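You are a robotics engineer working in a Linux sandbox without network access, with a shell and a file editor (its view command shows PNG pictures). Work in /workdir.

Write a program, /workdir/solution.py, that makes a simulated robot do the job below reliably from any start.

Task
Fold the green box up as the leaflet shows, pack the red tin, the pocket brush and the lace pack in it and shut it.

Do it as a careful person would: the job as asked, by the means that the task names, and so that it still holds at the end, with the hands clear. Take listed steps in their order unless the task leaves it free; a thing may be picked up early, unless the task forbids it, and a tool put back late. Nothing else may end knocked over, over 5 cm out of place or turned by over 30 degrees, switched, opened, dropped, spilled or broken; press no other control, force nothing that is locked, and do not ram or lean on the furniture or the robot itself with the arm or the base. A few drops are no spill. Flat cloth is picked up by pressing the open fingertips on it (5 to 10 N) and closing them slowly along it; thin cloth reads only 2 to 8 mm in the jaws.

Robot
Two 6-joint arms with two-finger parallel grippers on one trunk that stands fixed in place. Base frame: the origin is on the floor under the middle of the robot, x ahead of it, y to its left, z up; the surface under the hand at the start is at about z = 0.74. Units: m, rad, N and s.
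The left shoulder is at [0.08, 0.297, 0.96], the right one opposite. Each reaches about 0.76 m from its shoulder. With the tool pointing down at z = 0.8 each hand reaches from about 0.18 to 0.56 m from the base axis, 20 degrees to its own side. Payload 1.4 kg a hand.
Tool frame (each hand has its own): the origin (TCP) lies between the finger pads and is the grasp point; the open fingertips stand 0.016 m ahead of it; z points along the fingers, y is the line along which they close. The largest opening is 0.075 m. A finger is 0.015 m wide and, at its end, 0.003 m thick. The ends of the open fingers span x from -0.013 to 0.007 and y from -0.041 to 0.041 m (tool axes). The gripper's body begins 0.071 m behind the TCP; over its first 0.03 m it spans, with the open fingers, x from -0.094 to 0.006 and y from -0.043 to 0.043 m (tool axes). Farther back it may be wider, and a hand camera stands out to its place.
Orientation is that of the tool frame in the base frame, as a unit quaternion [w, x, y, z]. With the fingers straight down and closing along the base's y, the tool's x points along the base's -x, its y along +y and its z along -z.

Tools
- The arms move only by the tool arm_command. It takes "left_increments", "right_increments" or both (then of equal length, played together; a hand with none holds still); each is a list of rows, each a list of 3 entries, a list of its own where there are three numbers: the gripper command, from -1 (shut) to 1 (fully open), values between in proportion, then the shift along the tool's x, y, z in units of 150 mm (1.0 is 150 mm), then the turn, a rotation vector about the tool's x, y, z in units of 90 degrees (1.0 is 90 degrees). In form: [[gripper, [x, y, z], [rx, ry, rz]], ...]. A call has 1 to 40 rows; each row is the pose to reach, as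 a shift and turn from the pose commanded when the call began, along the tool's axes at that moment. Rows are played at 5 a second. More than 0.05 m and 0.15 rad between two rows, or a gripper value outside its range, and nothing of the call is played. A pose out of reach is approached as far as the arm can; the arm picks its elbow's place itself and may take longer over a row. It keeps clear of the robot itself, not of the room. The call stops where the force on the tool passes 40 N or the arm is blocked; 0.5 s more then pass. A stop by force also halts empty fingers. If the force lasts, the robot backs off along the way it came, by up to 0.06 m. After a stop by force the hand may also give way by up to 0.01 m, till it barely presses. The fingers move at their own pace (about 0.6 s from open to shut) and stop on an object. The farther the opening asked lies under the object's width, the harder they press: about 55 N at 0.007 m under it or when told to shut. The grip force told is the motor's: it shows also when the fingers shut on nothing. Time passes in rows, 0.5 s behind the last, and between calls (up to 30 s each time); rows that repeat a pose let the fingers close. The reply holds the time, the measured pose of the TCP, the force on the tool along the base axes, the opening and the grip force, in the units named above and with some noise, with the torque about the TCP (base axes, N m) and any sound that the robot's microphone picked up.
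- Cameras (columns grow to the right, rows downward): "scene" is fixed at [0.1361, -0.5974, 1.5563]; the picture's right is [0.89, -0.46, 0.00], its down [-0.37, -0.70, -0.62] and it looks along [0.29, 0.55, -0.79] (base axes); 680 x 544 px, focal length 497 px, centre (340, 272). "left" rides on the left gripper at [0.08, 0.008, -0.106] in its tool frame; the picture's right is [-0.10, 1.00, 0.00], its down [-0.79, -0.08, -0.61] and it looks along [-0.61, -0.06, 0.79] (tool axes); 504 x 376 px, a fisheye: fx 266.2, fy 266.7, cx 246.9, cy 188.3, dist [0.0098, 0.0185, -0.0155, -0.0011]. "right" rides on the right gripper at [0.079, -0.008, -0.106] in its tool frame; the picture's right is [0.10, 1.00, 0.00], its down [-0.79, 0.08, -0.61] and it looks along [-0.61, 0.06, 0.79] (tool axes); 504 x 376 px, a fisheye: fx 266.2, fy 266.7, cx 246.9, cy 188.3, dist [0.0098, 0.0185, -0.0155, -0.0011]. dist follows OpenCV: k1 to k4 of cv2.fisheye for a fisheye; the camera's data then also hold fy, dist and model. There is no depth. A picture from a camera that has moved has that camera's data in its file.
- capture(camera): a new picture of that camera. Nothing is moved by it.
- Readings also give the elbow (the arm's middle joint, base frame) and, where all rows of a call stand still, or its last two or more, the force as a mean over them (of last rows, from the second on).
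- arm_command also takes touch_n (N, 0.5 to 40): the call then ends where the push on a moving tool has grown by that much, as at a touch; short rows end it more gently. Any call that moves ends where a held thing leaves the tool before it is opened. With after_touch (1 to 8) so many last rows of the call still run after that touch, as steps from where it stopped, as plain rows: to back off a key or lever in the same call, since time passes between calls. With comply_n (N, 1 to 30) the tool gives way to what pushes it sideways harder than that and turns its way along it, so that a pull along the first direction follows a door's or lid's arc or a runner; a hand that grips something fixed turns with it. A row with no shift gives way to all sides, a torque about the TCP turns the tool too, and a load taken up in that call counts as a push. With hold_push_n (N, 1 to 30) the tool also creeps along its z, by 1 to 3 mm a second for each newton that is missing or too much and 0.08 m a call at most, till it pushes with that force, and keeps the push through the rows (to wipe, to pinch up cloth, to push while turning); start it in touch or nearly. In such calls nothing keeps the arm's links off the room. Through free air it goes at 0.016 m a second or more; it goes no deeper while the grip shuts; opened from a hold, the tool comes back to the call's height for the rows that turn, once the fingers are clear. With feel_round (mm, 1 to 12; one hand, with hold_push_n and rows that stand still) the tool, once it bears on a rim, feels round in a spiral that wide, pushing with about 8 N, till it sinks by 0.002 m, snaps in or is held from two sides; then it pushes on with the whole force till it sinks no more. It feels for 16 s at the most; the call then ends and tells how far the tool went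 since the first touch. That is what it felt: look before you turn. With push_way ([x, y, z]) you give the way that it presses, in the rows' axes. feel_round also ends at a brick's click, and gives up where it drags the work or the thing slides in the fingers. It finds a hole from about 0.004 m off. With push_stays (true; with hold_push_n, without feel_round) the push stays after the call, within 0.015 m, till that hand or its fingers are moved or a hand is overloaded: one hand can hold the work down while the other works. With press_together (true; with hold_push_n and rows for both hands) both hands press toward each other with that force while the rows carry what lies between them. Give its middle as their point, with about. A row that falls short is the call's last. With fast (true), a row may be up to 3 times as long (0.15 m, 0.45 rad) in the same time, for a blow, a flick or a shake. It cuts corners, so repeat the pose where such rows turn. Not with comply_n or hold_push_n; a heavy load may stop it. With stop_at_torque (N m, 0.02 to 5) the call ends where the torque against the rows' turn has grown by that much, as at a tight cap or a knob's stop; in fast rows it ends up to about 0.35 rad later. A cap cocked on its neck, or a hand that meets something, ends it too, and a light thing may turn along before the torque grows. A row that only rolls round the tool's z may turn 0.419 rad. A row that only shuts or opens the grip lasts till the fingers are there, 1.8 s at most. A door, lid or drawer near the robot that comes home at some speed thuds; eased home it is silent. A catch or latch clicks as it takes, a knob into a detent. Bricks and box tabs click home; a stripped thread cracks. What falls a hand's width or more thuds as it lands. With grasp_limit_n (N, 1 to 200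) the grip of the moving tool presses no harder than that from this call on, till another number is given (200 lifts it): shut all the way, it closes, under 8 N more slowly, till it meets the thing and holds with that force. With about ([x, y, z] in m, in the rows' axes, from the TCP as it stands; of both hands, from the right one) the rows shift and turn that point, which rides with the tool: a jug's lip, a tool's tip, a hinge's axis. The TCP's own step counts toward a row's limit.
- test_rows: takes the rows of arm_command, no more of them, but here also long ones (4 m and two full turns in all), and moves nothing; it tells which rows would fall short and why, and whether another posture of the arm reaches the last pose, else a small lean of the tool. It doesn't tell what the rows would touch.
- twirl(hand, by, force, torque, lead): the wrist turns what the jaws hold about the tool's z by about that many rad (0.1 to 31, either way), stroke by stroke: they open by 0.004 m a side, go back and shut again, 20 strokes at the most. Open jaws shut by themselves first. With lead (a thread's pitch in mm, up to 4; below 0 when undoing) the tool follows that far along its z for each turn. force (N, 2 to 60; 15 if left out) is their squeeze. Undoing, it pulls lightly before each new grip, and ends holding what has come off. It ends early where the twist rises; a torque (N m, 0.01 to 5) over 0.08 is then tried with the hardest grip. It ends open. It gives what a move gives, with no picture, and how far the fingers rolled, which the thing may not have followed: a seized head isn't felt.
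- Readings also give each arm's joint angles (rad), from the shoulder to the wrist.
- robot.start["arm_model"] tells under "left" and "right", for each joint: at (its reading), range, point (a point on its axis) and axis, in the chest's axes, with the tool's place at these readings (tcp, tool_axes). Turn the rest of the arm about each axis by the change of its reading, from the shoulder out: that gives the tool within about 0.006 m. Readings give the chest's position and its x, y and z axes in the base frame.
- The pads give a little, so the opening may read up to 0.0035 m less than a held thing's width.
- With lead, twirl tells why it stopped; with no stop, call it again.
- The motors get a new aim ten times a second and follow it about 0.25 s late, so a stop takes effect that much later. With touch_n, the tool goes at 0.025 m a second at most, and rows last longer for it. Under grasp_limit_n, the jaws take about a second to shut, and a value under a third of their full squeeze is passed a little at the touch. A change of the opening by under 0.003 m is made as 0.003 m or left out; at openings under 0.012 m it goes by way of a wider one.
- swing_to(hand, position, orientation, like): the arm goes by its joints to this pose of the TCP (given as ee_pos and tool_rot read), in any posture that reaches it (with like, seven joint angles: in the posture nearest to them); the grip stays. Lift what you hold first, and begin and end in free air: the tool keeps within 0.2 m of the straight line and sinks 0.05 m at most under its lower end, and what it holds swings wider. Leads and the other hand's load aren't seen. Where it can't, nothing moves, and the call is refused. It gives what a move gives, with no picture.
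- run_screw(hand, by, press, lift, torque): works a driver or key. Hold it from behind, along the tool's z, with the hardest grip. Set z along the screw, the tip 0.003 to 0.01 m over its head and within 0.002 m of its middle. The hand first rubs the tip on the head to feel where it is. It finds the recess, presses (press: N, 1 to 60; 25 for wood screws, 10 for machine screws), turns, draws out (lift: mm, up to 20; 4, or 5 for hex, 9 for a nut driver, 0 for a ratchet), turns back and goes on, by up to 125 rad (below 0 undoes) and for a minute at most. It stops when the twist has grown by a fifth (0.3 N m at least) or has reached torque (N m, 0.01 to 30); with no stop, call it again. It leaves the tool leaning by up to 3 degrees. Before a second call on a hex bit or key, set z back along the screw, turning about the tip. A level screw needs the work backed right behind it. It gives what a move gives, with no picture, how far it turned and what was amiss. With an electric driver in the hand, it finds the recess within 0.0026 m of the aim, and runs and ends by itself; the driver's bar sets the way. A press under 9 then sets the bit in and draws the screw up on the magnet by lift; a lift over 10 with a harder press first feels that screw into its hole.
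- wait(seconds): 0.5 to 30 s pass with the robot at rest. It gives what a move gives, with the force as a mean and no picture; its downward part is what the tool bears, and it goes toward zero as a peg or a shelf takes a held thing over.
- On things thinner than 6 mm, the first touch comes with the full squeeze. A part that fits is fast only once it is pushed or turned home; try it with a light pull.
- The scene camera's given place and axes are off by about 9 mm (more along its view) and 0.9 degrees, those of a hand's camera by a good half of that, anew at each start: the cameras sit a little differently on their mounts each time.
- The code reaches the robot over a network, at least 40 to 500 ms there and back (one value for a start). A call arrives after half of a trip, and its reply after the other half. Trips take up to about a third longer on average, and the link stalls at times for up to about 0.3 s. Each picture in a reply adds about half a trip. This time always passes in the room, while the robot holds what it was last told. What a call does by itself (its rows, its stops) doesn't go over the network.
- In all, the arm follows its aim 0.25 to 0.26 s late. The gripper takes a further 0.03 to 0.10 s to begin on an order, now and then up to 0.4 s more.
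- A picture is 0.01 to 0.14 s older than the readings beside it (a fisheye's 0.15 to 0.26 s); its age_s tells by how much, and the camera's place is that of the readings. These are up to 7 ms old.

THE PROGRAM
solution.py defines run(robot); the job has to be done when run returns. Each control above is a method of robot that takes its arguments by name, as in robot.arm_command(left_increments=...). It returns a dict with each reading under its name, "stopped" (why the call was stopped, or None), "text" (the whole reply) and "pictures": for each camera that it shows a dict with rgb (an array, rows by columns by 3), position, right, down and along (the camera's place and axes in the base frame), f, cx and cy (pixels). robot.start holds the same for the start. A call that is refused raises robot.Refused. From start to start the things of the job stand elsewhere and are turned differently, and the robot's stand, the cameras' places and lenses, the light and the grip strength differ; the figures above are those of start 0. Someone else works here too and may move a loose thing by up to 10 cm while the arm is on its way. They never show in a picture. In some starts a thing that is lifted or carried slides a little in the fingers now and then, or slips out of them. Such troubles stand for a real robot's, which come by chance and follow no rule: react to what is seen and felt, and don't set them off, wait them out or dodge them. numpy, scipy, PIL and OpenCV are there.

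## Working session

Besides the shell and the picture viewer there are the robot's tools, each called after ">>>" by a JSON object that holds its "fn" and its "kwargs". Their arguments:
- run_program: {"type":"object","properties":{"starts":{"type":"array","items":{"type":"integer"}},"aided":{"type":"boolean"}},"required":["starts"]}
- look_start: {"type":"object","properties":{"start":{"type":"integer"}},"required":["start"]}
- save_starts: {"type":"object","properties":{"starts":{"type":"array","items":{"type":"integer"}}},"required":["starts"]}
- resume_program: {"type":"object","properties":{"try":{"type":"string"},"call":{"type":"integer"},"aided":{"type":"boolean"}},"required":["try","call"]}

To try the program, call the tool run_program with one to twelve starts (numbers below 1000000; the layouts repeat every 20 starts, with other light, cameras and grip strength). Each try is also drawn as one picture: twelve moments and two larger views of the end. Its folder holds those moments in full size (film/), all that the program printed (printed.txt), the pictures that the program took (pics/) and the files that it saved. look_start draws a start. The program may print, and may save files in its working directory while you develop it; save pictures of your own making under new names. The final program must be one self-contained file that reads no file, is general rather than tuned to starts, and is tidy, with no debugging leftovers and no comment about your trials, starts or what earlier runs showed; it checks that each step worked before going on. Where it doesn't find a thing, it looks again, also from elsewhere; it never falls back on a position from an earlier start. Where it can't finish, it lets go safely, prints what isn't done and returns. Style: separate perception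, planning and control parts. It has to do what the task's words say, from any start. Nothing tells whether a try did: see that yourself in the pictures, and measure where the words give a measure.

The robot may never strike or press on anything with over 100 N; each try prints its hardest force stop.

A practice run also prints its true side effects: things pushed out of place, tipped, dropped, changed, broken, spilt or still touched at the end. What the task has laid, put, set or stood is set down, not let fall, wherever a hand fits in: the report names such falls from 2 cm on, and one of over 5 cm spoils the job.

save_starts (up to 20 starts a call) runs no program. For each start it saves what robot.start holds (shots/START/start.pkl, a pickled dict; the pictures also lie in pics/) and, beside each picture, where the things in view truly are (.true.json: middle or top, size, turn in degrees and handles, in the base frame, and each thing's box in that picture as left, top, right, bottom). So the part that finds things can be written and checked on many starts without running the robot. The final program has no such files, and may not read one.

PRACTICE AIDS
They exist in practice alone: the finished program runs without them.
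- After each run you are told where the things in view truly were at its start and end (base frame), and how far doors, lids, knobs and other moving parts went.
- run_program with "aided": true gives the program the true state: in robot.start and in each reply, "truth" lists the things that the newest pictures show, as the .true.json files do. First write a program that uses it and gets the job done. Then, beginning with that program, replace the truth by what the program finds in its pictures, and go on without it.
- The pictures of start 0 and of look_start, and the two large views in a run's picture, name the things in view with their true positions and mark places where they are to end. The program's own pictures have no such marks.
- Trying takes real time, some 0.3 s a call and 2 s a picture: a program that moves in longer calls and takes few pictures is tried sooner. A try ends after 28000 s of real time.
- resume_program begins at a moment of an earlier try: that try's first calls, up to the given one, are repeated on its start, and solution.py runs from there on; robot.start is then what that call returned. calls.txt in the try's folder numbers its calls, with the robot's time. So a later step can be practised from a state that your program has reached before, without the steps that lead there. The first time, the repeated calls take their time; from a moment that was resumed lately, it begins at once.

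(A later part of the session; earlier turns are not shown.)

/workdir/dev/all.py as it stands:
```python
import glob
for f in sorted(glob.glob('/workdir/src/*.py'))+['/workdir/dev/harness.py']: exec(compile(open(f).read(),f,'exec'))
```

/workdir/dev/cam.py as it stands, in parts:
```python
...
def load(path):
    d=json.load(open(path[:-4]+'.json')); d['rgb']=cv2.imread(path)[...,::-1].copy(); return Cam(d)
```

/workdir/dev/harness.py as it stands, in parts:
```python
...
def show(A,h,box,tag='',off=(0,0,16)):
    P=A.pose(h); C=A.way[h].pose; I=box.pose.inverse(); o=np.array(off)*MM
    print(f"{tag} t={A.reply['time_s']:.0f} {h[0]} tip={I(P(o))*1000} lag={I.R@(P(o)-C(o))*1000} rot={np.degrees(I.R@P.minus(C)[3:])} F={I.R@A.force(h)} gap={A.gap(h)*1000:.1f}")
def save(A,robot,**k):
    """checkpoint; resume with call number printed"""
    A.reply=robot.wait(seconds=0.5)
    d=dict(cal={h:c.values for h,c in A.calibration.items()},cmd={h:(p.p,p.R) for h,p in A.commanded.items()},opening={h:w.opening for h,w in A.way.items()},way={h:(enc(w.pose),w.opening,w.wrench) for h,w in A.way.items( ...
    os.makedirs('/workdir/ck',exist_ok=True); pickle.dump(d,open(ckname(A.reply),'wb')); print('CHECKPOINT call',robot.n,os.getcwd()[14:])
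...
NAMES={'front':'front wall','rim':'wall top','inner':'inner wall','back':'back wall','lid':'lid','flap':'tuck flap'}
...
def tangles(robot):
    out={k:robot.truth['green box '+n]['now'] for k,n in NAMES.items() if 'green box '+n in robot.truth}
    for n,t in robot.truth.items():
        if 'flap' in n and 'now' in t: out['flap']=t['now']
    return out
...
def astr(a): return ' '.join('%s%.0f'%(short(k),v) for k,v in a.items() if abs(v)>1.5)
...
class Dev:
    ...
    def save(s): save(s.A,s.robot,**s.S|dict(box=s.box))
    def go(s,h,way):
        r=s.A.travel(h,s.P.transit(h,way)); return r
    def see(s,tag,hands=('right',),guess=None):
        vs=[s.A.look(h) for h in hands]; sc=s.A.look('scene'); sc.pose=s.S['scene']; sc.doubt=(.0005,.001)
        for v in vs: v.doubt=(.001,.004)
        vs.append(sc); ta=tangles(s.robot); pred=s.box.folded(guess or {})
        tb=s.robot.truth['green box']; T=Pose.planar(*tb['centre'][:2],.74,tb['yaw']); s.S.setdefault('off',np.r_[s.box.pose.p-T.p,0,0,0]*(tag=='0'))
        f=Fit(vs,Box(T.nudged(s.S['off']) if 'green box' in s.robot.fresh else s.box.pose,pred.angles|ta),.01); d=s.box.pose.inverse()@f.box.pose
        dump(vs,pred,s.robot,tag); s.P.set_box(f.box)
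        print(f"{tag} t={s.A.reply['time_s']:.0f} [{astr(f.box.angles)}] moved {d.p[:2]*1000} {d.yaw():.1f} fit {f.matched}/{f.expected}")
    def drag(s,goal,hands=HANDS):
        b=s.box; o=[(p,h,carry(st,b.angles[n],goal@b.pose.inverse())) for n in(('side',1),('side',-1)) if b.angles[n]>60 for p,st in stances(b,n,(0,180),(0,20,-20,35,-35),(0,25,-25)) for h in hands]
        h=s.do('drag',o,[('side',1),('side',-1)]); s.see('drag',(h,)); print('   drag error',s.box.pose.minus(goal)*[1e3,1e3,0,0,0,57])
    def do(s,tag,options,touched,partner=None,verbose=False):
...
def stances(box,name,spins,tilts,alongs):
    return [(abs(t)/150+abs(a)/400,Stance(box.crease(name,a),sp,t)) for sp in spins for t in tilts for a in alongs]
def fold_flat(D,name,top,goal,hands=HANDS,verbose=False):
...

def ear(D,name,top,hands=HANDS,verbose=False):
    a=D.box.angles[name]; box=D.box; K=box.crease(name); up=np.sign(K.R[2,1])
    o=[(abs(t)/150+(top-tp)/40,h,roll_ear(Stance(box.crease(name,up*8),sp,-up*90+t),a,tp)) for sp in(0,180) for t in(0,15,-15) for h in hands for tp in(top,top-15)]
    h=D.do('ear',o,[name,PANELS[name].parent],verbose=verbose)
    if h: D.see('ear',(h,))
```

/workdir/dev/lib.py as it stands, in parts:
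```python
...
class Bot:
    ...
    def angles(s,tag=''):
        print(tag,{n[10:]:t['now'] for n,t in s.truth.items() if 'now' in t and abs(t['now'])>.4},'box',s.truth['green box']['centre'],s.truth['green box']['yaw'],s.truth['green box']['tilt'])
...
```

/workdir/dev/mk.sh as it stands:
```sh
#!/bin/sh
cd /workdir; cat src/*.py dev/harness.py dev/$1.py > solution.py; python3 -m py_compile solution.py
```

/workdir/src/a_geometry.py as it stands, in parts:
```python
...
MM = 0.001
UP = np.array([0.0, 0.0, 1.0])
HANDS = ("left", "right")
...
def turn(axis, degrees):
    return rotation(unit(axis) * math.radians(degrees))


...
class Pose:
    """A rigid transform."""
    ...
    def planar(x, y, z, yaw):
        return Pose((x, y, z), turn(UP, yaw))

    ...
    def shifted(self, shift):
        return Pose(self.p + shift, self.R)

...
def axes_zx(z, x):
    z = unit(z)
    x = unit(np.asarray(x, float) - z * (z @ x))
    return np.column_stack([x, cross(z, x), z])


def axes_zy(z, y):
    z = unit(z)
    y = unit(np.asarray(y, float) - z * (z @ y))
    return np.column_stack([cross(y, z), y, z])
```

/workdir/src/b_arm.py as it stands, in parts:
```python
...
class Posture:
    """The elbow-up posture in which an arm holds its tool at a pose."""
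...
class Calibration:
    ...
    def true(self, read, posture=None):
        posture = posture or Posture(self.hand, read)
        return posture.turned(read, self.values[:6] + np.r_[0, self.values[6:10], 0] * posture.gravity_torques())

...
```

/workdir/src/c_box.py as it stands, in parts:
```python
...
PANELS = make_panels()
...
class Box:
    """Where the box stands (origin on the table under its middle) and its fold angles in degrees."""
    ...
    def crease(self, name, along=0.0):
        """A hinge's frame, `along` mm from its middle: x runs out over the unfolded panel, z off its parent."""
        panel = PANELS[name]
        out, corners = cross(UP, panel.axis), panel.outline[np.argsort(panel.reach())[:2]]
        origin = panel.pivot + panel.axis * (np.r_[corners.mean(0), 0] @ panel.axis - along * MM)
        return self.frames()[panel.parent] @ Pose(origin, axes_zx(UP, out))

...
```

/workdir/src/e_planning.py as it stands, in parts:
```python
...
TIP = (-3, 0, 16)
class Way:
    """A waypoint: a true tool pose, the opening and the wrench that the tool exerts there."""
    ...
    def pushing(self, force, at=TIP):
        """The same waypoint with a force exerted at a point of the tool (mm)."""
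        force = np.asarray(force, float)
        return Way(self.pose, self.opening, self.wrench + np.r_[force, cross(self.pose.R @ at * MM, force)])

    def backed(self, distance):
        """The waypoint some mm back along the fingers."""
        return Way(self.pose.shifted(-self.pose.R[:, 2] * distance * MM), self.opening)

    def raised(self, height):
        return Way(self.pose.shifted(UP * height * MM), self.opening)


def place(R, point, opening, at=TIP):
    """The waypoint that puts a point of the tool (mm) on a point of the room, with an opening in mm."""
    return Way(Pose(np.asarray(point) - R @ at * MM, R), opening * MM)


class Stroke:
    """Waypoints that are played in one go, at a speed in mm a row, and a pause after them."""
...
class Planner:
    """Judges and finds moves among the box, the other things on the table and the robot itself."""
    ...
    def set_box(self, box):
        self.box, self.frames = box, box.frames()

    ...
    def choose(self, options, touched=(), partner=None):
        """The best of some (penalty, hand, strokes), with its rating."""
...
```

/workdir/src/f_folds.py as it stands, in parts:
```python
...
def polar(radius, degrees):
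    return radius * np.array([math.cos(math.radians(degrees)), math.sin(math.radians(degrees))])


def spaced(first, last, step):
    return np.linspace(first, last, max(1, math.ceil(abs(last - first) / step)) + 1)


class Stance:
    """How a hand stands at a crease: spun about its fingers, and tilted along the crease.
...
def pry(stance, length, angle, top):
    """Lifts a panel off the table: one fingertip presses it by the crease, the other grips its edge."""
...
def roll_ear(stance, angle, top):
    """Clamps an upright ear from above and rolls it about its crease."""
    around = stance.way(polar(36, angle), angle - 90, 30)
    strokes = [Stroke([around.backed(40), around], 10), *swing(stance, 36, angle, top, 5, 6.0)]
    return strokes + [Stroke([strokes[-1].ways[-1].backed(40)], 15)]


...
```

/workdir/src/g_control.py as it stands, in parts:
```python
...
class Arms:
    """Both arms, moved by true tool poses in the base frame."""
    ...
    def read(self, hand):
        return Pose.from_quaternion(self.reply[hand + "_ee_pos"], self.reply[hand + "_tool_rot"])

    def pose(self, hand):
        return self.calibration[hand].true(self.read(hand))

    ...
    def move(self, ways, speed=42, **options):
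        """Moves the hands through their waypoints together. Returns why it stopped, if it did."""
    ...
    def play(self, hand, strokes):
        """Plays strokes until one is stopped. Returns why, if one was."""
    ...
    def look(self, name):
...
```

View /workdir/start0/pics/000_scene.png

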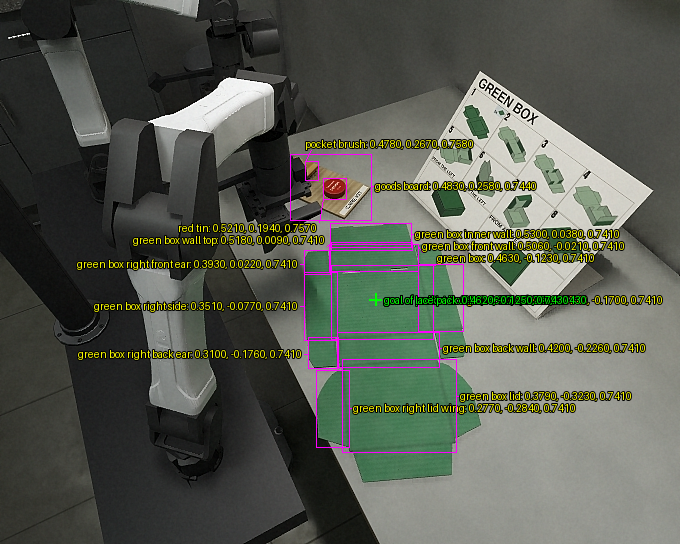

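```bash
cd /workdir; ls v runs shots/14 shots/14/pics; cat dev/t1.py; python3 - <<'E'
import json
d=json.load(open('shots/14/pics/000_scene.true.json'))
for t in (d if isinstance(d,list) else d.get('things',d)): print(json.dumps(t)[:420])
E
```

```text
runs:
002_start0
003_start0
004_start13
004_start14
005_start14
006_start14
007_start14
008_start14
009_start14
010_start14
011_start14
012_start14
013_start14
014_start14
015_start14
016_start14
017_start14
018_start14
019_start14
020_start14

shots/14:
pics
start.pkl

shots/14/pics:
000_left.json
000_left.png
000_left.true.json
000_right.json
000_right.png
000_right.true.json
000_scene.json
000_scene.png
000_scene.true.json

v:
all1.png
all2.png
lay.png
leaf.png
m.png
exec(open('/workdir/dev/all.py').read())
st=pickle.load(open('/workdir/shots/9/start.pkl','rb'))
class R: start=st
A=Arms(R()); P=Planner(A)
def rate(box,o,t): P.set_box(box); r=P.choose(o,t); return '%s%2d'%((r[1] or '-')[0],max(0,r[0])*10 if r[1] else 0)
def pr(box,n,hands=HANDS): return rate(box,[(p,h,pry(st,PANELS[n].length,0,45)) for p,st in stances(box,n,(0,180),(0,15,-15),(0,30,-30)) for h in hands],family(n))
def sw(box,n,t,hands=HANDS): box=box.folded({n:23}); return rate(box,[(p,h,raise_and_swing(st,PANELS[n].length,23,t)) for p,st in stances(box,n,(0,180),(0,20,-20,35,-35),(0,)) for h in hands],family(n))
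def er(box,n):
    box=box.folded({('side',1):82,('side',-1):82}); up=np.sign(box.crease(n).R[2,1])
    return rate(box,[(abs(t)/150,h,roll_ear(Stance(box.crease(n,up*8),sp,-up*90+t),0,145)) for sp in(0,180) for t in(0,15,-15) for h in HANDS],[n,PANELS[n].parent])
for yaw in(155,180,205):
  print('yaw',yaw,'pry+ sw+ pry- sw- | ears f+ f- b+ b- | pry inner')
  for x,y in((.32,-.2),(.36,-.15),(.40,-.12),(.40,-.2),(.44,-.12),(.44,-.25),(.5,-.1)):
    b=Box(Pose.planar(x,y,.74,yaw))
    print(x,y,pr(b,('side',1)),sw(b,('side',1),140),pr(b,('side',-1)),sw(b,('side',-1),140),'|',*[er(b,(e,s)) for e in('front ear','back ear') for s in(1,-1)],'|',pr(b,'inner'))
{"name": "green box", "centre": [0.362, -0.159, 0.741], "size": [0.183, 0.163, 0.003], "yaw": 175.0, "tilt": 0, "foot_top_z": [0.74, 0.743], "box": [336, 248, 493, 354]}
{"name": "red tin", "centre": [0.261, 0.217, 0.757], "size": [0.054, 0.054, 0.018], "yaw": -117.0, "tilt": 0, "foot_top_z": [0.748, 0.766], "box": [232, 173, 250, 198]}
{"name": "green box inside", "top": [0.362, -0.161, 0.743], "size": [0.156, 0.126], "yaw": 175.0}
{"name": "pocket brush", "centre": [0.337, 0.178, 0.758], "size": [0.085, 0.028, 0.021], "yaw": -117.0, "tilt": 0, "foot_top_z": [0.748, 0.769]}
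{"name": "lace pack", "centre": [0.408, 0.142, 0.756], "size": [0.08, 0.036, 0.017], "yaw": -117.0, "tilt": 0, "foot_top_z": [0.748, 0.765], "box": [326, 165, 349, 199]}
{"name": "goods board", "centre": [0.328, 0.183, 0.744], "size": [0.12, 0.28, 0.008], "yaw": -117.0, "tilt": 0, "foot_top_z": [0.74, 0.748], "box": [213, 166, 368, 214]}
{"name": "green box right side", "centre": [0.242, -0.148, 0.741], "moves": "turns", "axis": [0.09, 1.0, 0.0], "pivot": [0.271, -0.151, 0.741], "now": -0.0, "shut_open": [90.0, 0.0], "box": [319, 283, 385, 364]}
{"name": "green box right front ear", "centre": [0.252, -0.041, 0.741], "handles": [[0.259, -0.019, 0.741]], "moves": "turns", "axis": [1.0, -0.09, 0.0], "pivot": [0.249, -0.07, 0.741], "now": -0.0, "shut_open": [90.0, 0.0], "box": [315, 260, 335, 289]}
{"name": "green box front wall", "centre": [0.373, -0.049, 0.741], "moves": "turns", "axis": [1.0, -0.09, 0.0], "pivot": [0.37, -0.078, 0.741], "now": -0.0, "shut_open": [90.0, 0.0], "box": [320, 227, 435, 281]}
{"name": "green box right back ear", "centre": [0.232, -0.255, 0.741], "handles": [[0.234, -0.278, 0.741]], "moves": "turns", "axis": [-1.0, 0.09, 0.0], "pivot": [0.234, -0.226, 0.741], "now": 0.0, "shut_open": [90.0, 0.0], "box": [354, 352, 404, 395]}
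{"name": "green box back wall", "centre": [0.352, -0.269, 0.741], "moves": "turns", "axis": [-1.0, 0.09, 0.0], "pivot": [0.355, -0.24, 0.741], "now": -0.0, "shut_open": [90.0, 0.0], "box": [386, 312, 516, 384]}
{"name": "green box wall top", "centre": [0.376, -0.017, 0.741], "moves": "turns", "axis": [1.0, -0.09, 0.0], "pivot": [0.375, -0.02, 0.741], "now": -0.0, "shut_open": [90.0, 0.0], "box": [321, 226, 416, 258]}
{"name": "green box inner wall", "centre": [0.379, 0.015, 0.741], "handles": [[0.381, 0.036, 0.741]], "moves": "turns", "axis": [1.0, -0.09, 0.0], "pivot": [0.376, -0.013, 0.741], "now": -0.0, "shut_open": [90.0, 0.0], "box": [315, 208, 414, 256]}
{"name": "green box left side", "centre": [0.482, -0.171, 0.741], "moves": "turns", "axis": [-0.09, -1.0, 0.0], "pivot": [0.453, -0.168, 0.741], "now": 0.0, "shut_open": [90.0, 0.0], "box": [437, 239, 523, 311]}
{"name": "green box left front ear", "centre": [0.492, -0.063, 0.741], "handles": [[0.483, -0.04, 0.741]], "moves": "turns", "axis": [1.0, -0.09, 0.0], "pivot": [0.49, -0.093, 0.741], "now": -0.0, "shut_open": [90.0, 0.0], "box": [420, 221, 464, 248]}
{"name": "green box left back ear", "centre": [0.472, -0.278, 0.741], "handles": [[0.459, -0.299, 0.741]], "moves": "turns", "axis": [-1.0, 0.09, 0.0], "pivot": [0.476, -0.248, 0.741], "now": 0.0, "shut_open": [90.0, 0.0], "box": [493, 299, 541, 338]}
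```

View /workdir/v/leaf.png

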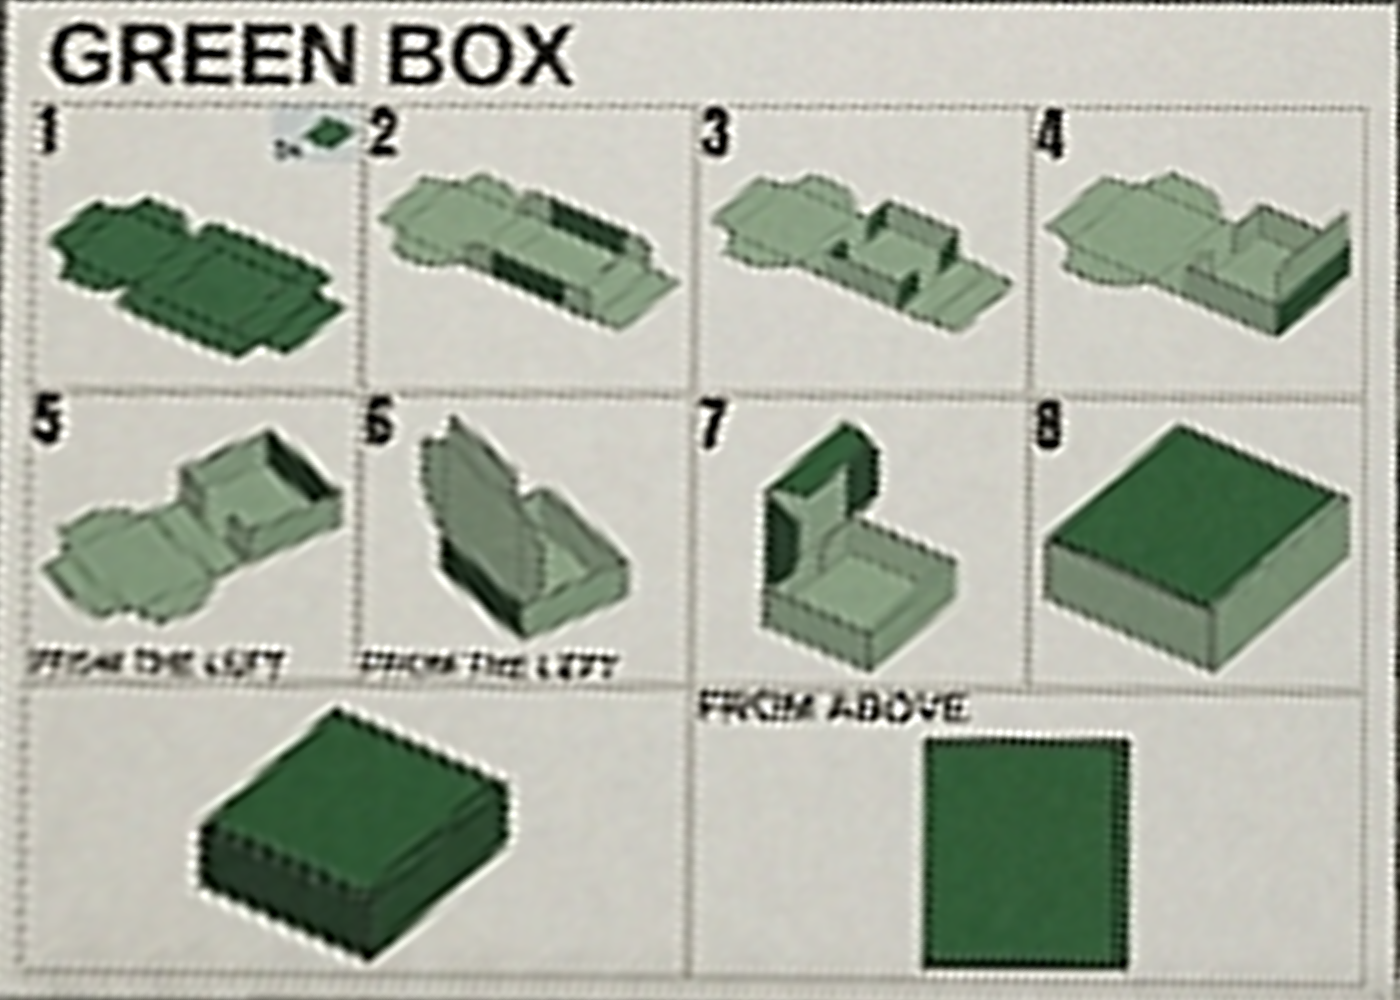

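View /workdir/v/lay.png

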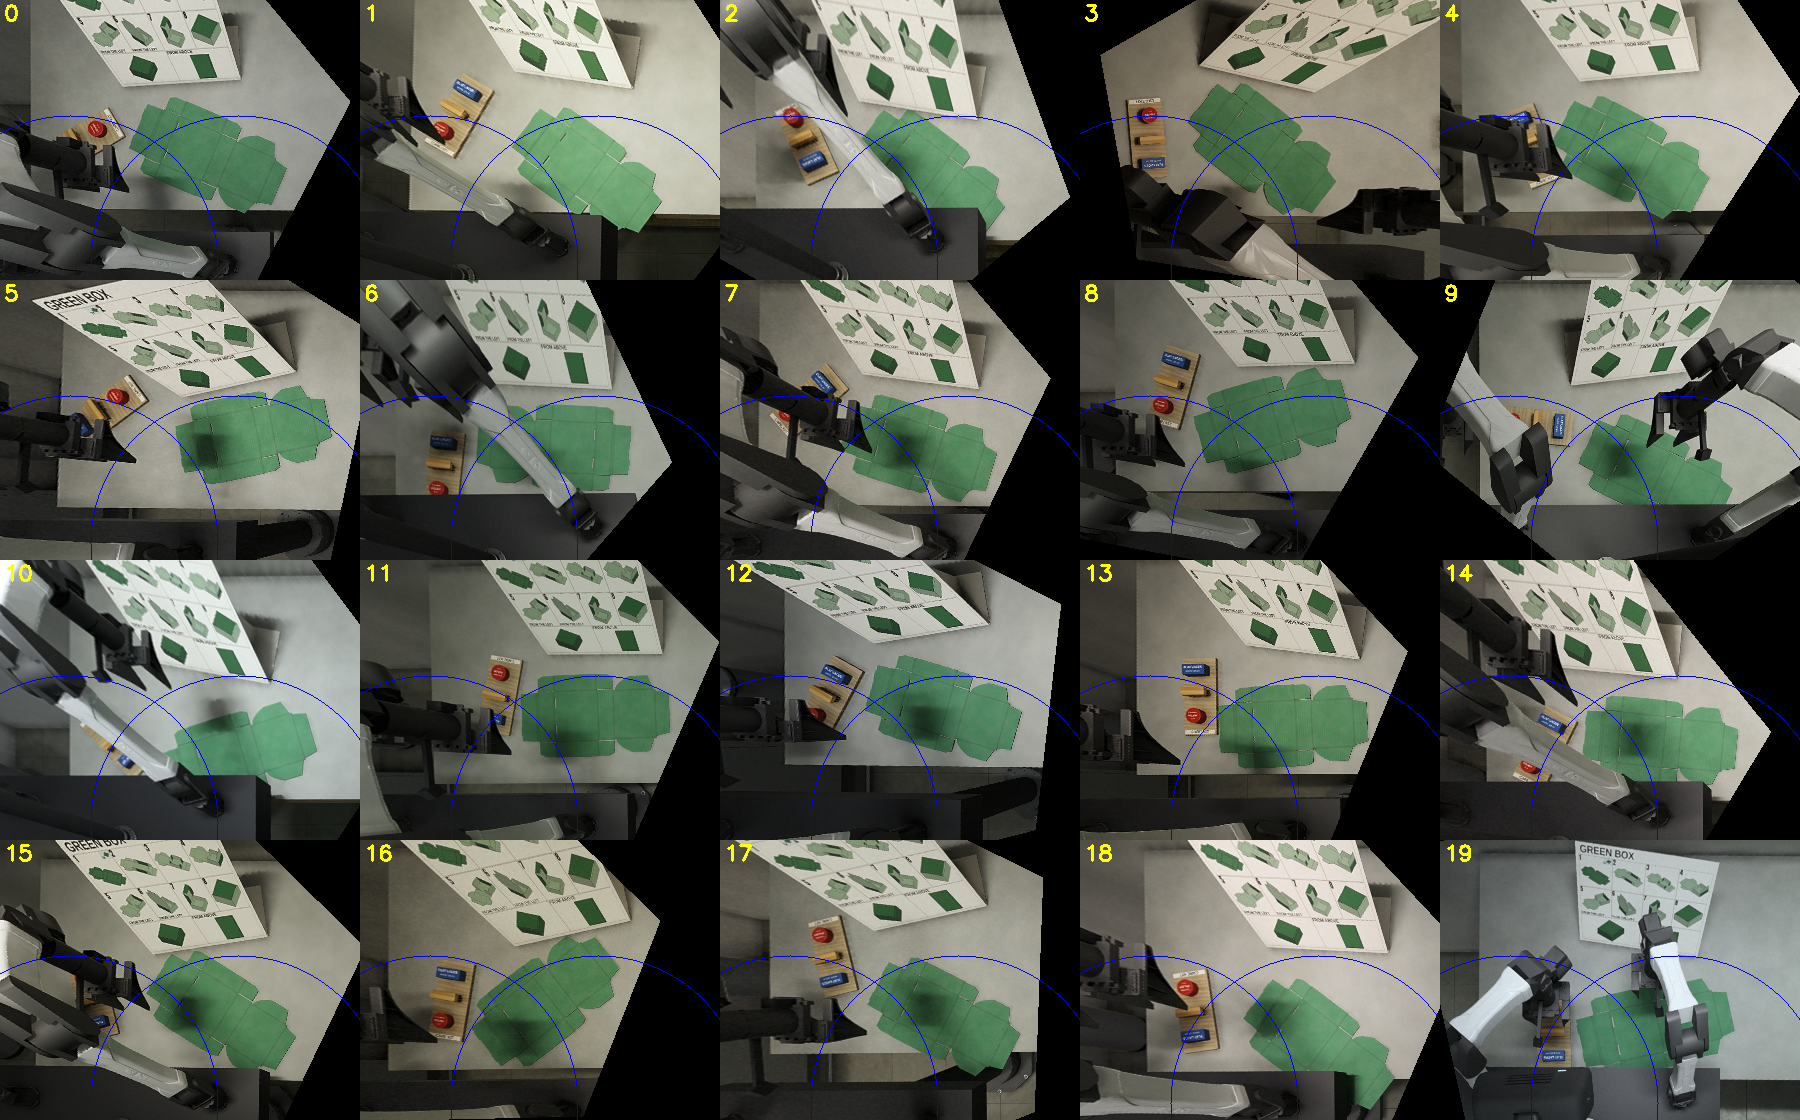

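```bash
cd /workdir; python3 - <<'E'
import re
s=open('dev/harness.py').read()
i=s.index('def ear(')
s=s[:i]+'''def ear(D,name,top,goal=76,hands=HANDS,verbose=False):
    for k in range(3):
        a=D.box.angles[name]; box=D.box; K=box.crease(name); up=np.sign(K.R[2,1])
        if a>=goal: return True
        o=[(abs(t)/150+(top-tp)/60,h,roll_ear(Stance(box.crease(name,up*8),sp,-up*90+t),a,tp)) for sp in(0,180) for t in(0,15,-15) for h in hands for tp in(top,top-12,110,90) if tp*.55>a+8]
        h=D.do('ear',o,[name,PANELS[name].parent],verbose=verbose)
        if not h: return False
        D.see('ear',(h,))
'''
open('dev/harness.py','w').write(s)
E
cat > dev/x1.py <<'E'
def run(robot):
    D=Dev(robot); A=D.A
    D.see('0')
    fold_flat(D,('side',-1),140,76,('right',))
    D.drag(Pose.planar(.41,-.16,.74,168),('right',)); D.save()
    fold_flat(D,('side',1),140,76,('right',)); D.save()
    ear(D,('back ear',1),145,hands=('right',),verbose=True)
E
sh dev/mk.sh x1
```

```text
(no output)
```

>>> {"fn": "resume_program", "kwargs": {"try": "005_start14", "call": 29, "aided": true}}

```text
start 14: the program ran to its end; ended at 204 s after 68 calls; force stops 0; side effects: none; picture: runs/021_start14/film.png
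truly, at the start (base frame, m): green box middle [0.362, -0.159, 0.741], turned 175.0 degrees; red tin middle [0.261, 0.217, 0.757], turned -117.0 degrees; green box inside top [0.362, -0.161, 0.743], turned 175.0 degrees; pocket brush middle [0.337, 0.178, 0.758], turned -117.0 degrees; lace pack middle [0.408, 0.142, 0.756], turned -117.0 degrees; goods board middle [0.328, 0.183, 0.744], turned -117.0 degrees; green box right side middle [0.242, -0.148, 0.741], turned to -0.0 degrees (shut 90.0, open 0.0); green box right front ear middle [0.252, -0.041, 0.741], turned to -0.0 degrees (shut 90.0, open 0.0); green box front wall middle [0.373, -0.049, 0.741], turned to -0.0 degrees (shut 90.0, open 0.0); green box right back ear middle [0.232, -0.255, 0.741], turned to 0.0 degrees (shut 90.0, open 0.0); green box back wall middle [0.352, -0.269, 0.741], turned to -0.0 degrees (shut 90.0, open 0.0); green box wall top middle [0.376, -0.017, 0.741], turned to -0.0 degrees (shut 90.0, open 0.0); green box inner wall middle [0.379, 0.015, 0.741], turned to -0.0 degrees (shut 90.0, open 0.0); green box left side middle [0.482, -0.171, 0.741], turned to 0.0 degrees (shut 90.0, open 0.0); green box left front ear middle [0.492, -0.063, 0.741], turned to -0.0 degrees (shut 90.0, open 0.0); green box left back ear middle [0.472, -0.278, 0.741], turned to 0.0 degrees (shut 90.0, open 0.0)
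truly, at the end (base frame, m): green box middle [0.403, -0.157, 0.742], turned 168.0 degrees; red tin middle [0.261, 0.217, 0.757], turned -117.0 degrees; green box inside top [0.403, -0.159, 0.743], turned 168.0 degrees; pocket brush middle [0.337, 0.178, 0.758], turned -117.0 degrees; lace pack middle [0.408, 0.142, 0.756], turned -117.0 degrees; green box right back ear middle [0.321, -0.223, 0.775], turned to 83.5 degrees (shut 90.0, open 0.0); green box right side middle [0.31, -0.137, 0.77], turned to 81.6 degrees (shut 90.0, open 0.0); green box back wall middle [0.381, -0.265, 0.742], turned to -0.2 degrees (shut 90.0, open 0.0); green box left back ear middle [0.476, -0.282, 0.77], turned to -1.0 degrees (shut 90.0, open 0.0); green box lid middle [0.359, -0.369, 0.741], turned to 0.2 degrees (shut 90.0, open 0.0); green box right lid wing middle [0.252, -0.35, 0.742], turned to 0.1 degrees (shut 90.0, open 0.0); green box left side middle [0.497, -0.177, 0.77], turned to 81.2 degrees (shut 90.0, open 0.0); green box right front ear middle [0.331, -0.032, 0.77], turned to -1.0 degrees (shut 90.0, open 0.0); green box front wall middle [0.426, -0.049, 0.742], turned to 0.2 degrees (shut 90.0, open 0.0); green box left lid wing middle [0.466, -0.394, 0.742], turned to 0.2 degrees (shut 90.0, open 0.0); green box wall top middle [0.433, -0.017, 0.742], turned to -0.0 degrees (shut 90.0, open 0.0)
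truly, parts that move: green box right side turns from 90 (shut) to 0 (open) degrees: -0 at the start, -0 to 137.9 on the way, 81.6 at the end; green box right front ear turns from 90 (shut) to 0 (open) degrees: -0 at the start, -4.8 to 0.2 on the way, -1 at the end; green box front wall turns from 90 (shut) to 0 (open) degrees: -0 at the start, -0 to 0.2 on the way, 0.2 at the end; green box right back ear turns from 90 (shut) to 0 (open) degrees: 0 at the start, -4.9 to 141.5 on the way, 83.5 at the end; green box back wall turns from 90 (shut) to 0 (open) degrees: -0 at the start, -0.2 to 0.1 on the way, -0.2 at the end; green box wall top turns from 90 (shut) to 0 (open) degrees: -0 at the start, -0 to -0 on the way, -0 at the end; green box inner wall turns from 90 (shut) to 0 (open) degrees: -0 at the start, -0 to -0 on the way, 0 at the end; green box left side turns from 90 (shut) to 0 (open) degrees: 0 at the start, 0 to 138.9 on the way, 81.2 at the end
0 t=49 [] moved [1.3 0.6] 0.0 fit 384/427
pry right rating 1.00; pry t=75 [s-24] moved [1.5 1.5] 0.0 fit 229/273
  ! 45 arm_command stopped in row 19 (right hand): the held thing left the tool; the commanded pose is now the measured one
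swing right rating 1.00; swing t=103 [s-82] moved [-0.2 -2.4] 0.1 fit 244/405
drag right rating 1.00; drag t=113 [s-82] moved [-47.2   1.3] -7.9 fit 296/393
   drag error [-3.   3.7 -0.  -0.   0.  -0. ]
CHECKPOINT call 61 021_start14
pry right rating 1.00; pry t=138 [s+23 s-82] moved [ 1.7 -0.2] -0.1 fit 272/303
  ! 75 arm_command stopped in row 19 (right hand): the held thing left the tool; the commanded pose is now the measured one
swing right rating 1.00; swing t=167 [s+81 s-81] moved [-1.9 -2.4] -0.5 fit 331/385
CHECKPOINT call 83 021_start14
  0 t=183 r tip=[ 96.8 114.3  41. ] lag=[-1.   0.1  2.2] rot=[-0.2  0.2  0.1] F=[ 0.4 -0.2  2.9] gap=31.0
      s+81 s-81 0.0
  1 t=197 r tip=[76.9 47.1 40.3] lag=[ 0.2 -1.6 -1.6] rot=[-0.7 -0.5 -0.6] F=[-0.1  1.   3.8] gap=2.1
      s+82 be+142 s-81 56.0
  2 t=201 r tip=[63.7 82.2 43.4] lag=[ 2.1  1.3 -0.8] rot=[ 0.4 -0.3  0.3] F=[-1.6 -0.7 -0.8] gap=28.1
      s+82 be+84 s-81 0.1
  3 t=202 r tip=[59.3 81.2 81.2] lag=[ 2.1 -0.5 -2.8] rot=[ 0.3 -0.3  0.2] F=[-0.3  0.9 -1. ] gap=28.1
      s+82 be+84 s-81 0.1
ear right rating 1.00; ear t=202 [s+82 be+84 s-81] moved [ 6.1 -2.9] 2.2 fit 376/491
```

```bash
cd /workdir
cat >> src/f_folds.py <<'E'


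def roll_over(stance, pried, last_lean=0.0):
    """Raises the front wall and rolls the inner wall over it.

    The inner fingertip stays on the inner wall all the way; the outer one takes over the front wall and clamps.
    """
    front, rim, inner = (PANELS[name].length for name in ("front", "rim", "inner"))
    #          front wall, rim, inner wall, lean, outer finger's slack
    stages = np.array([[0, 0, pried, -30, 0], [35, 7, pried + 7, -42, 6], [60, 18, 38, -52, 12], [70, 30, 45, -55, 10],
                       [74, 34, 46, -55, 0], [90, 36, 46, -42, 0], [90, 55, 55, -24, 0], [90, 70, 70, min(-8, last_lean), 0],
                       [90, 88, 88, last_lean, 0]])

    def way(up, over, down, lean, slack):
        edge = polar(front, up) + polar(rim, up + over) + polar(inner, up + over + down)
        slope = max(up + over + down, 105 + lean)
        tip = edge - polar(18, slope) + polar(3, slope - 90) + polar(2.1, lean - 45)
        across, outward = polar(1, lean), polar(1, up - 90)
        gap = min((1.5 - tip @ outward) / (across @ outward) + slack, (tip[1] - 8) / max(-across[1], 1e-3))
        return stance.way(tip, lean, float(np.clip(gap, 0, 75)), -1)

    def run(first, last):
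        return [way(*np.array([np.interp(at, range(len(stages)), column) for column in stages.T]))
                for at in spaced(first, last, 0.25)]

    begin, end = way(*stages[0]), way(*stages[-1])
    before = Way(begin.pose.shifted(stance.crease.R[:, 0] * 10 * MM), 0.0)
    free = Way(end.pose, 0.03)
    return [Stroke([before.raised(35), before], 10), Stroke(run(0, 3), 8), Stroke(run(3, 5), 5), Stroke(run(5, 8), 5),
            Stroke([Way(end.pose, 0.0)] * 4, hold=1.0), Stroke([free] * 3 + [free.backed(55)], 12)]


def pin(R, point, opening, force):
    """Presses the fingertips on a point of the card."""
    down = place(R, point, opening)
    return [Stroke([down.backed(70), down.raised(8)], 15), Stroke([down, down.pushing(-UP * force)], 6)]
E
cat > dev/x1.py <<'E'
def run(robot):
    D=Dev(robot); A=D.A
    for n in (('back ear',-1),('front ear',1),('front ear',-1),('back ear',1)): ear(D,n,145)
    D.save()
    n='inner'; box=D.box
    o=[(p+(50-t)/60+.2*(h=='right'),h,pry(st,PANELS[n].length,0,t)) for p,st in stances(box,n,(0,180),(0,15,-15),(0,)) for h in HANDS for t in(50,42,35)]
    A.move({'right':[Way(Pose([.25,-.4,.98],axes_zx(-UP,[-1,0,0])),.075)]})
    h=D.do('pry',o,['inner','rim']); D.see('pry',(h,)); D.save()
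E
sh dev/mk.sh x1
```

```text
(no output)
```

>>> {"fn": "resume_program", "kwargs": {"try": "021_start14", "call": 83, "aided": true}}

```text
start 14: the program ran to its end; ended at 276 s after 38 calls; force stops 0; side effects: none; picture: runs/022_start14/film.png
truly, at the start (base frame, m): green box middle [0.362, -0.159, 0.741], turned 175.0 degrees; red tin middle [0.261, 0.217, 0.757], turned -117.0 degrees; green box inside top [0.362, -0.161, 0.743], turned 175.0 degrees; pocket brush middle [0.337, 0.178, 0.758], turned -117.0 degrees; lace pack middle [0.408, 0.142, 0.756], turned -117.0 degrees; goods board middle [0.328, 0.183, 0.744], turned -117.0 degrees; green box right side middle [0.242, -0.148, 0.741], turned to -0.0 degrees (shut 90.0, open 0.0); green box right front ear middle [0.252, -0.041, 0.741], turned to -0.0 degrees (shut 90.0, open 0.0); green box front wall middle [0.373, -0.049, 0.741], turned to -0.0 degrees (shut 90.0, open 0.0); green box right back ear middle [0.232, -0.255, 0.741], turned to 0.0 degrees (shut 90.0, open 0.0); green box back wall middle [0.352, -0.269, 0.741], turned to -0.0 degrees (shut 90.0, open 0.0); green box wall top middle [0.376, -0.017, 0.741], turned to -0.0 degrees (shut 90.0, open 0.0); green box inner wall middle [0.379, 0.015, 0.741], turned to -0.0 degrees (shut 90.0, open 0.0); green box left side middle [0.482, -0.171, 0.741], turned to 0.0 degrees (shut 90.0, open 0.0); green box left front ear middle [0.492, -0.063, 0.741], turned to -0.0 degrees (shut 90.0, open 0.0); green box left back ear middle [0.472, -0.278, 0.741], turned to 0.0 degrees (shut 90.0, open 0.0)
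truly, at the end (base frame, m): green box middle [0.405, -0.163, 0.742], turned 162.0 degrees; red tin middle [0.261, 0.217, 0.757], turned -117.0 degrees; green box inside top [0.404, -0.164, 0.743], turned 162.0 degrees; pocket brush middle [0.337, 0.178, 0.758], turned -117.0 degrees; lace pack middle [0.408, 0.142, 0.756], turned -117.0 degrees; green box inner wall middle [0.459, 0.002, 0.752], turned to 22.0 degrees (shut 90.0, open 0.0); green box wall top middle [0.449, -0.027, 0.742], turned to -0.2 degrees (shut 90.0, open 0.0); green box front wall middle [0.439, -0.057, 0.742], turned to 0.0 degrees (shut 90.0, open 0.0); green box right front ear middle [0.366, -0.064, 0.775], turned to 83.6 degrees (shut 90.0, open 0.0); green box left front ear middle [0.53, -0.09, 0.77], turned to -1.0 degrees (shut 90.0, open 0.0); green box right side middle [0.314, -0.133, 0.77], turned to 81.5 degrees (shut 90.0, open 0.0); green box left side middle [0.496, -0.193, 0.77], turned to 81.7 degrees (shut 90.0, open 0.0); goods board middle [0.328, 0.183, 0.744], turned -117.0 degrees; green box right back ear middle [0.316, -0.219, 0.775], turned to 83.5 degrees (shut 90.0, open 0.0); leaflet middle [0.694, -0.089, 0.873], turned -95.0 degrees; green box left back ear middle [0.443, -0.261, 0.774], turned to 83.2 degrees (shut 90.0, open 0.0)
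truly, parts that move: green box right side turns from 90 (shut) to 0 (open) degrees: -0 at the start, -0 to 137.9 on the way, 81.5 at the end; green box right front ear turns from 90 (shut) to 0 (open) degrees: -0 at the start, -4.8 to 142.3 on the way, 83.6 at the end; green box front wall turns from 90 (shut) to 0 (open) degrees: -0 at the start, -0 to 0.4 on the way, 0 at the end; green box right back ear turns from 90 (shut) to 0 (open) degrees: 0 at the start, -4.9 to 142.1 on the way, 83.5 at the end; green box back wall turns from 90 (shut) to 0 (open) degrees: -0 at the start, -0.2 to 0.1 on the way, -0.2 at the end; green box wall top turns from 90 (shut) to 0 (open) degrees: -0 at the start, -0.2 to 3 on the way, -0.2 at the end; green box inner wall turns from 90 (shut) to 0 (open) degrees: -0 at the start, -0 to 45.6 on the way, 22 at the end; green box left side turns from 90 (shut) to 0 (open) degrees: 0 at the start, 0 to 138.9 on the way, 81.7 at the end
ear right rating 1.00; ear t=194 [s+81 s-82 be-83] moved [-7.2 -6.4] -2.7 fit 320/382
ear right rating 0.93; ear t=218 [s+80 fe+84 s-82 be-83] moved [2.1 6.3] -3.9 fit 323/507
ear NO PLAN
ear right rating 0.51; ear t=243 [s+82 fe+84 be+84 s-82 be-83] moved [ 6.  -2.5] 1.9 fit 393/514
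CHECKPOINT call 108 022_start14
pry right rating 0.48; pry t=274 [in22 s+82 fe+84 be+84 s-82 be-83] moved [1.3 5. ] 0.5 fit 293/360
CHECKPOINT call 121 022_start14
```

```bash
cd /workdir; cat > dev/t2.py <<'E'
exec(open('/workdir/dev/all.py').read())
st=pickle.load(open('/workdir/shots/9/start.pkl','rb'))
class R: start=st
A=Arms(R()); P=Planner(A)
box=Box(Pose.planar(.405,-.163,.74,162),{('side',1):82,('side',-1):82}); P.set_box(box); n=('front ear',-1); up=np.sign(box.crease(n).R[2,1])
for h in HANDS:
 for sp in(0,180):
  for t in(0,25,-25):
    S=Stance(box.crease(n,up*8),sp,-up*90+t)
    print(h,sp,t,end=' | ')
    for a in(0,45,90,145):
        w=S.way(polar(36,a),a-90,0); p=Posture(h,w.pose); print('%5.2f roll%4.0f'%(p.margin,math.degrees(p.joints[5])),end='  ')
    print()
E
python3 dev/t2.py
```

```text
left 0 0 | -1.29 roll  66  -1.32 roll  22  -1.32 roll -23  -1.28 roll -78  
left 0 25 | -1.70 roll  59  -2.20 roll  19  -2.20 roll -18  -1.50 roll -70  
left 0 -25 | -0.92 roll  71  -0.30 roll  22  -0.32 roll -25  -1.14 roll -84  
left 180 0 | -1.02 roll-107  -0.65 roll-155  -0.63 roll 154  -1.17 roll  95  
left 180 25 | -1.42 roll-115  -1.58 roll-159  -1.58 roll 160  -1.35 roll 104  
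left 180 -25 | -0.71 roll-101  -0.65 roll-155  -0.58 roll 151  -1.09 roll  88  
right 0 0 | -0.16 roll 127   0.03 roll  82  -0.00 roll  37  -0.01 roll -17  
right 0 25 | -0.10 roll 124  -0.13 roll  72  -0.78 roll  29  -0.92 roll -16  
right 0 -25 | -0.66 roll 135   0.06 roll  91   0.82 roll  42   0.99 roll -17  
right 180 0 | -0.46 roll -46   0.07 roll -89  -0.33 roll-137  -0.72 roll 159  
right 180 25 |  0.26 roll -49  -0.02 roll -99  -0.51 roll-147  -0.77 roll 162  
right 180 -25 | -1.15 roll -40   0.02 roll -80  -0.21 roll-130  -0.73 roll 160  
```

```bash
cd /workdir; cat >> dev/harness.py <<'E'
def roll_options(box): return [(p+abs(l)/60,'left',roll_over(st,box.angles['inner'],l)) for p,st in stances(box,'front',(0,180),(0,12,-12,25,-25),(0,)) for l in(0,-8)]
def pin_options(box,y=30):
    return [(abs(l-25)/100+abs(t)/150+(g==0)*.2,'right',pin(box.pose.R@turn((1,0,0),-l)@turn((0,1,0),t)@axes_zy(-UP,(1,0,0))@turn(UP,sp),box.at(0,y,3),g,15)) for l in(15,25,35) for sp,g,ts in((0,50,(0,)),(180,50,(0,)),(90,0,(0,20,-20)),(270,0,(0,20,-20))) for t in ts]
E
cat > dev/t2.py <<'E'
exec(open('/workdir/dev/all.py').read())
st=pickle.load(open('/workdir/shots/9/start.pkl','rb'))
class R: start=st
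A=Arms(R()); P=Planner(A)
ang={('side',s):82 for s in(1,-1)}|{(e,s):84 for e in('front ear','back ear') for s in(1,-1)}|{'inner':22}
T=['front','rim','inner']+[(e,s) for e in('front ear',) for s in(1,-1)]
for yaw in(160,180,200,220):
  print('yaw',yaw)
  for y in(-.08,-.12,-.16,-.2):
    out=''
    for x in(.32,.36,.40,.44):
        b=Box(Pose.planar(x,y,.74,yaw),ang); P.set_box(b); r,h,S=P.choose(roll_options(b),T); out+='%2d'%(r*10 if h else 0)
        if h:
            r,h,S2=P.choose(pin_options(b),['base'],S[4].ways[-1]); out+='/%2d  '%(r*10 if h else 0)
        else: out+='     '
    print(y,out)
E
time python3 dev/t2.py
```

```text
yaw 160
-0.08 10/ 5  10/ 5  10/10  10/10  
-0.12 10/ 5  10/ 5   9/10  10/10  
-0.16 10/ 5  10/ 5  10/10  10/ 9  
-0.2 10/ 5  10/ 5  10/ 9   2/ 9  
yaw 180
-0.08 10/ 5  10/10  10/10  10/10  
-0.12 10/ 5  10/10  10/10  10/10  
-0.16 10/ 5  10/10  10/10  10/10  
-0.2 10/ 5  10/10  10/ 9   9/ 9  
yaw 200
-0.08  0     10/10  10/10  10/10  
-0.12  0     10/10  10/10   9/10  
-0.16  0     10/ 7  10/ 8  10/ 7  
-0.2  2/10   8/10  10/10   8/10  
yaw 220
-0.08  0      0      1/10  10/10  
-0.12  0      0      5/10  10/10  
-0.16  0      0      6/10  10/10  
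-0.2  0      0      6/10   3/10  
real	0m8.865s
user	0m8.792s
sys	0m0.054s
```

```bash
cd /workdir; python3 - <<'E'
s=open('dev/harness.py').read()
s=s.replace("for t in(0,15,-15) for h in hands for tp in(top,top-12,110,90) if","for t in(0,10,-10,20,-20) for h in hands for tp in(top,top-12,110,90,70,55) if").replace("    for k in range(3):\n        a=D.box.angles[name]; box=D.box; K","    for k in range(4):\n        a=D.box.angles[name]; box=D.box; K")
s+='''
def park(D,h): D.go(h,Way(Pose([.25,.36 if h=='left' else -.45,.98],axes_zx(-UP,[-1,0,0])),.075))
def peek(D,tag,h='left',cams=('right',)):
    for c in cams: D.A.look(c)
    show(D.A,h,D.box,tag,TIP); print('      ',astr({k:v for k,v in tangles(D.robot).items() if 'green box '+NAMES[k] in D.robot.fresh or k=='flap'}))
def roll_front(D,verbose=False):
    A=D.A; T=['front','rim','inner',('front ear',1),('front ear',-1)]
    r,h,S=D.P.choose(roll_options(D.box),T); r2,h2,S2=D.P.choose(pin_options(D.box),['base'],S[4].ways[-1]); print('ratings',r,r2)
    D.go('right',S2[0].ways[0]); A.play('right',S2); D.go('left',S[0].ways[0])
    for k,x in enumerate(S):
        if verbose and k in(1,2,3):
            for j in range(0,len(x.ways),4): A.move({'left':x.ways[j:j+4]},x.speed); peek(D,f'{k}.{j}',cams=('scene','left'))
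        else:
            A.play('left',[x])
            if verbose: peek(D,k,cams=('scene','left'))
    A.move({'right':[S2[1].ways[0],S2[0].ways[0]]},15)
    D.see('rolled',HANDS)
'''
open('dev/harness.py','w').write(s)
E
cat > dev/x1.py <<'E'
def run(robot):
    D=Dev(robot); A=D.A
    ear(D,('front ear',-1),145); D.save()
    if D.box.angles['front ear',-1]>70: roll_front(D,True); D.save()
E
sh dev/mk.sh x1
```

```text
(no output)
```

>>> {"fn": "resume_program", "kwargs": {"try": "022_start14", "call": 121, "aided": true}}

```text
start 14: the program ran to its end; ended at 277 s after 1 calls; force stops 0; side effects: none; picture: runs/023_start14/film.png
truly, at the start (base frame, m): green box middle [0.362, -0.159, 0.741], turned 175.0 degrees; red tin middle [0.261, 0.217, 0.757], turned -117.0 degrees; green box inside top [0.362, -0.161, 0.743], turned 175.0 degrees; pocket brush middle [0.337, 0.178, 0.758], turned -117.0 degrees; lace pack middle [0.408, 0.142, 0.756], turned -117.0 degrees; goods board middle [0.328, 0.183, 0.744], turned -117.0 degrees; green box right side middle [0.242, -0.148, 0.741], turned to -0.0 degrees (shut 90.0, open 0.0); green box right front ear middle [0.252, -0.041, 0.741], turned to -0.0 degrees (shut 90.0, open 0.0); green box front wall middle [0.373, -0.049, 0.741], turned to -0.0 degrees (shut 90.0, open 0.0); green box right back ear middle [0.232, -0.255, 0.741], turned to 0.0 degrees (shut 90.0, open 0.0); green box back wall middle [0.352, -0.269, 0.741], turned to -0.0 degrees (shut 90.0, open 0.0); green box wall top middle [0.376, -0.017, 0.741], turned to -0.0 degrees (shut 90.0, open 0.0); green box inner wall middle [0.379, 0.015, 0.741], turned to -0.0 degrees (shut 90.0, open 0.0); green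 box left side middle [0.482, -0.171, 0.741], turned to 0.0 degrees (shut 90.0, open 0.0); green box left front ear middle [0.492, -0.063, 0.741], turned to -0.0 degrees (shut 90.0, open 0.0); green box left back ear middle [0.472, -0.278, 0.741], turned to 0.0 degrees (shut 90.0, open 0.0)
truly, at the end (base frame, m): green box middle [0.405, -0.163, 0.742], turned 162.0 degrees; red tin middle [0.261, 0.217, 0.757], turned -117.0 degrees; green box inside top [0.404, -0.164, 0.743], turned 162.0 degrees; pocket brush middle [0.337, 0.178, 0.758], turned -117.0 degrees; lace pack middle [0.408, 0.142, 0.756], turned -117.0 degrees; green box inner wall middle [0.459, 0.002, 0.752], turned to 22.0 degrees (shut 90.0, open 0.0); green box wall top middle [0.449, -0.027, 0.742], turned to -0.2 degrees (shut 90.0, open 0.0); green box front wall middle [0.439, -0.057, 0.742], turned to 0.0 degrees (shut 90.0, open 0.0); green box right front ear middle [0.366, -0.064, 0.775], turned to 83.6 degrees (shut 90.0, open 0.0); green box left front ear middle [0.53, -0.09, 0.77], turned to -1.0 degrees (shut 90.0, open 0.0); green box right side middle [0.314, -0.133, 0.77], turned to 81.5 degrees (shut 90.0, open 0.0); green box left side middle [0.496, -0.193, 0.77], turned to 81.7 degrees (shut 90.0, open 0.0); goods board middle [0.328, 0.183, 0.744], turned -117.0 degrees; green box right back ear middle [0.316, -0.219, 0.775], turned to 83.5 degrees (shut 90.0, open 0.0); leaflet middle [0.694, -0.089, 0.873], turned -95.0 degrees; green box left back ear middle [0.443, -0.261, 0.774], turned to 83.2 degrees (shut 90.0, open 0.0)
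truly, parts that move: green box right side turns from 90 (shut) to 0 (open) degrees: -0 at the start, -0 to 81.8 on the way, 81.5 at the end; green box right front ear turns from 90 (shut) to 0 (open) degrees: -0 at the start, -1 to 142.3 on the way, 83.6 at the end; green box front wall turns from 90 (shut) to 0 (open) degrees: -0 at the start, -0 to 0.4 on the way, 0 at the end; green box right back ear turns from 90 (shut) to 0 (open) degrees: 0 at the start, -1 to 142.1 on the way, 83.5 at the end; green box back wall turns from 90 (shut) to 0 (open) degrees: -0 at the start, -0.2 to -0 on the way, -0.2 at the end; green box wall top turns from 90 (shut) to 0 (open) degrees: -0 at the start, -0.2 to 3 on the way, -0.2 at the end; green box inner wall turns from 90 (shut) to 0 (open) degrees: -0 at the start, -0 to 45.6 on the way, 22 at the end; green box left side turns from 90 (shut) to 0 (open) degrees: 0 at the start, 0 to 81.8 on the way, 81.7 at the end
nearest ck /workdir/ck/275.9_0.249_0.398_0.979_0.453_-0.013_0.790.pkl
ear NO PLAN
CHECKPOINT call 122 023_start14
```

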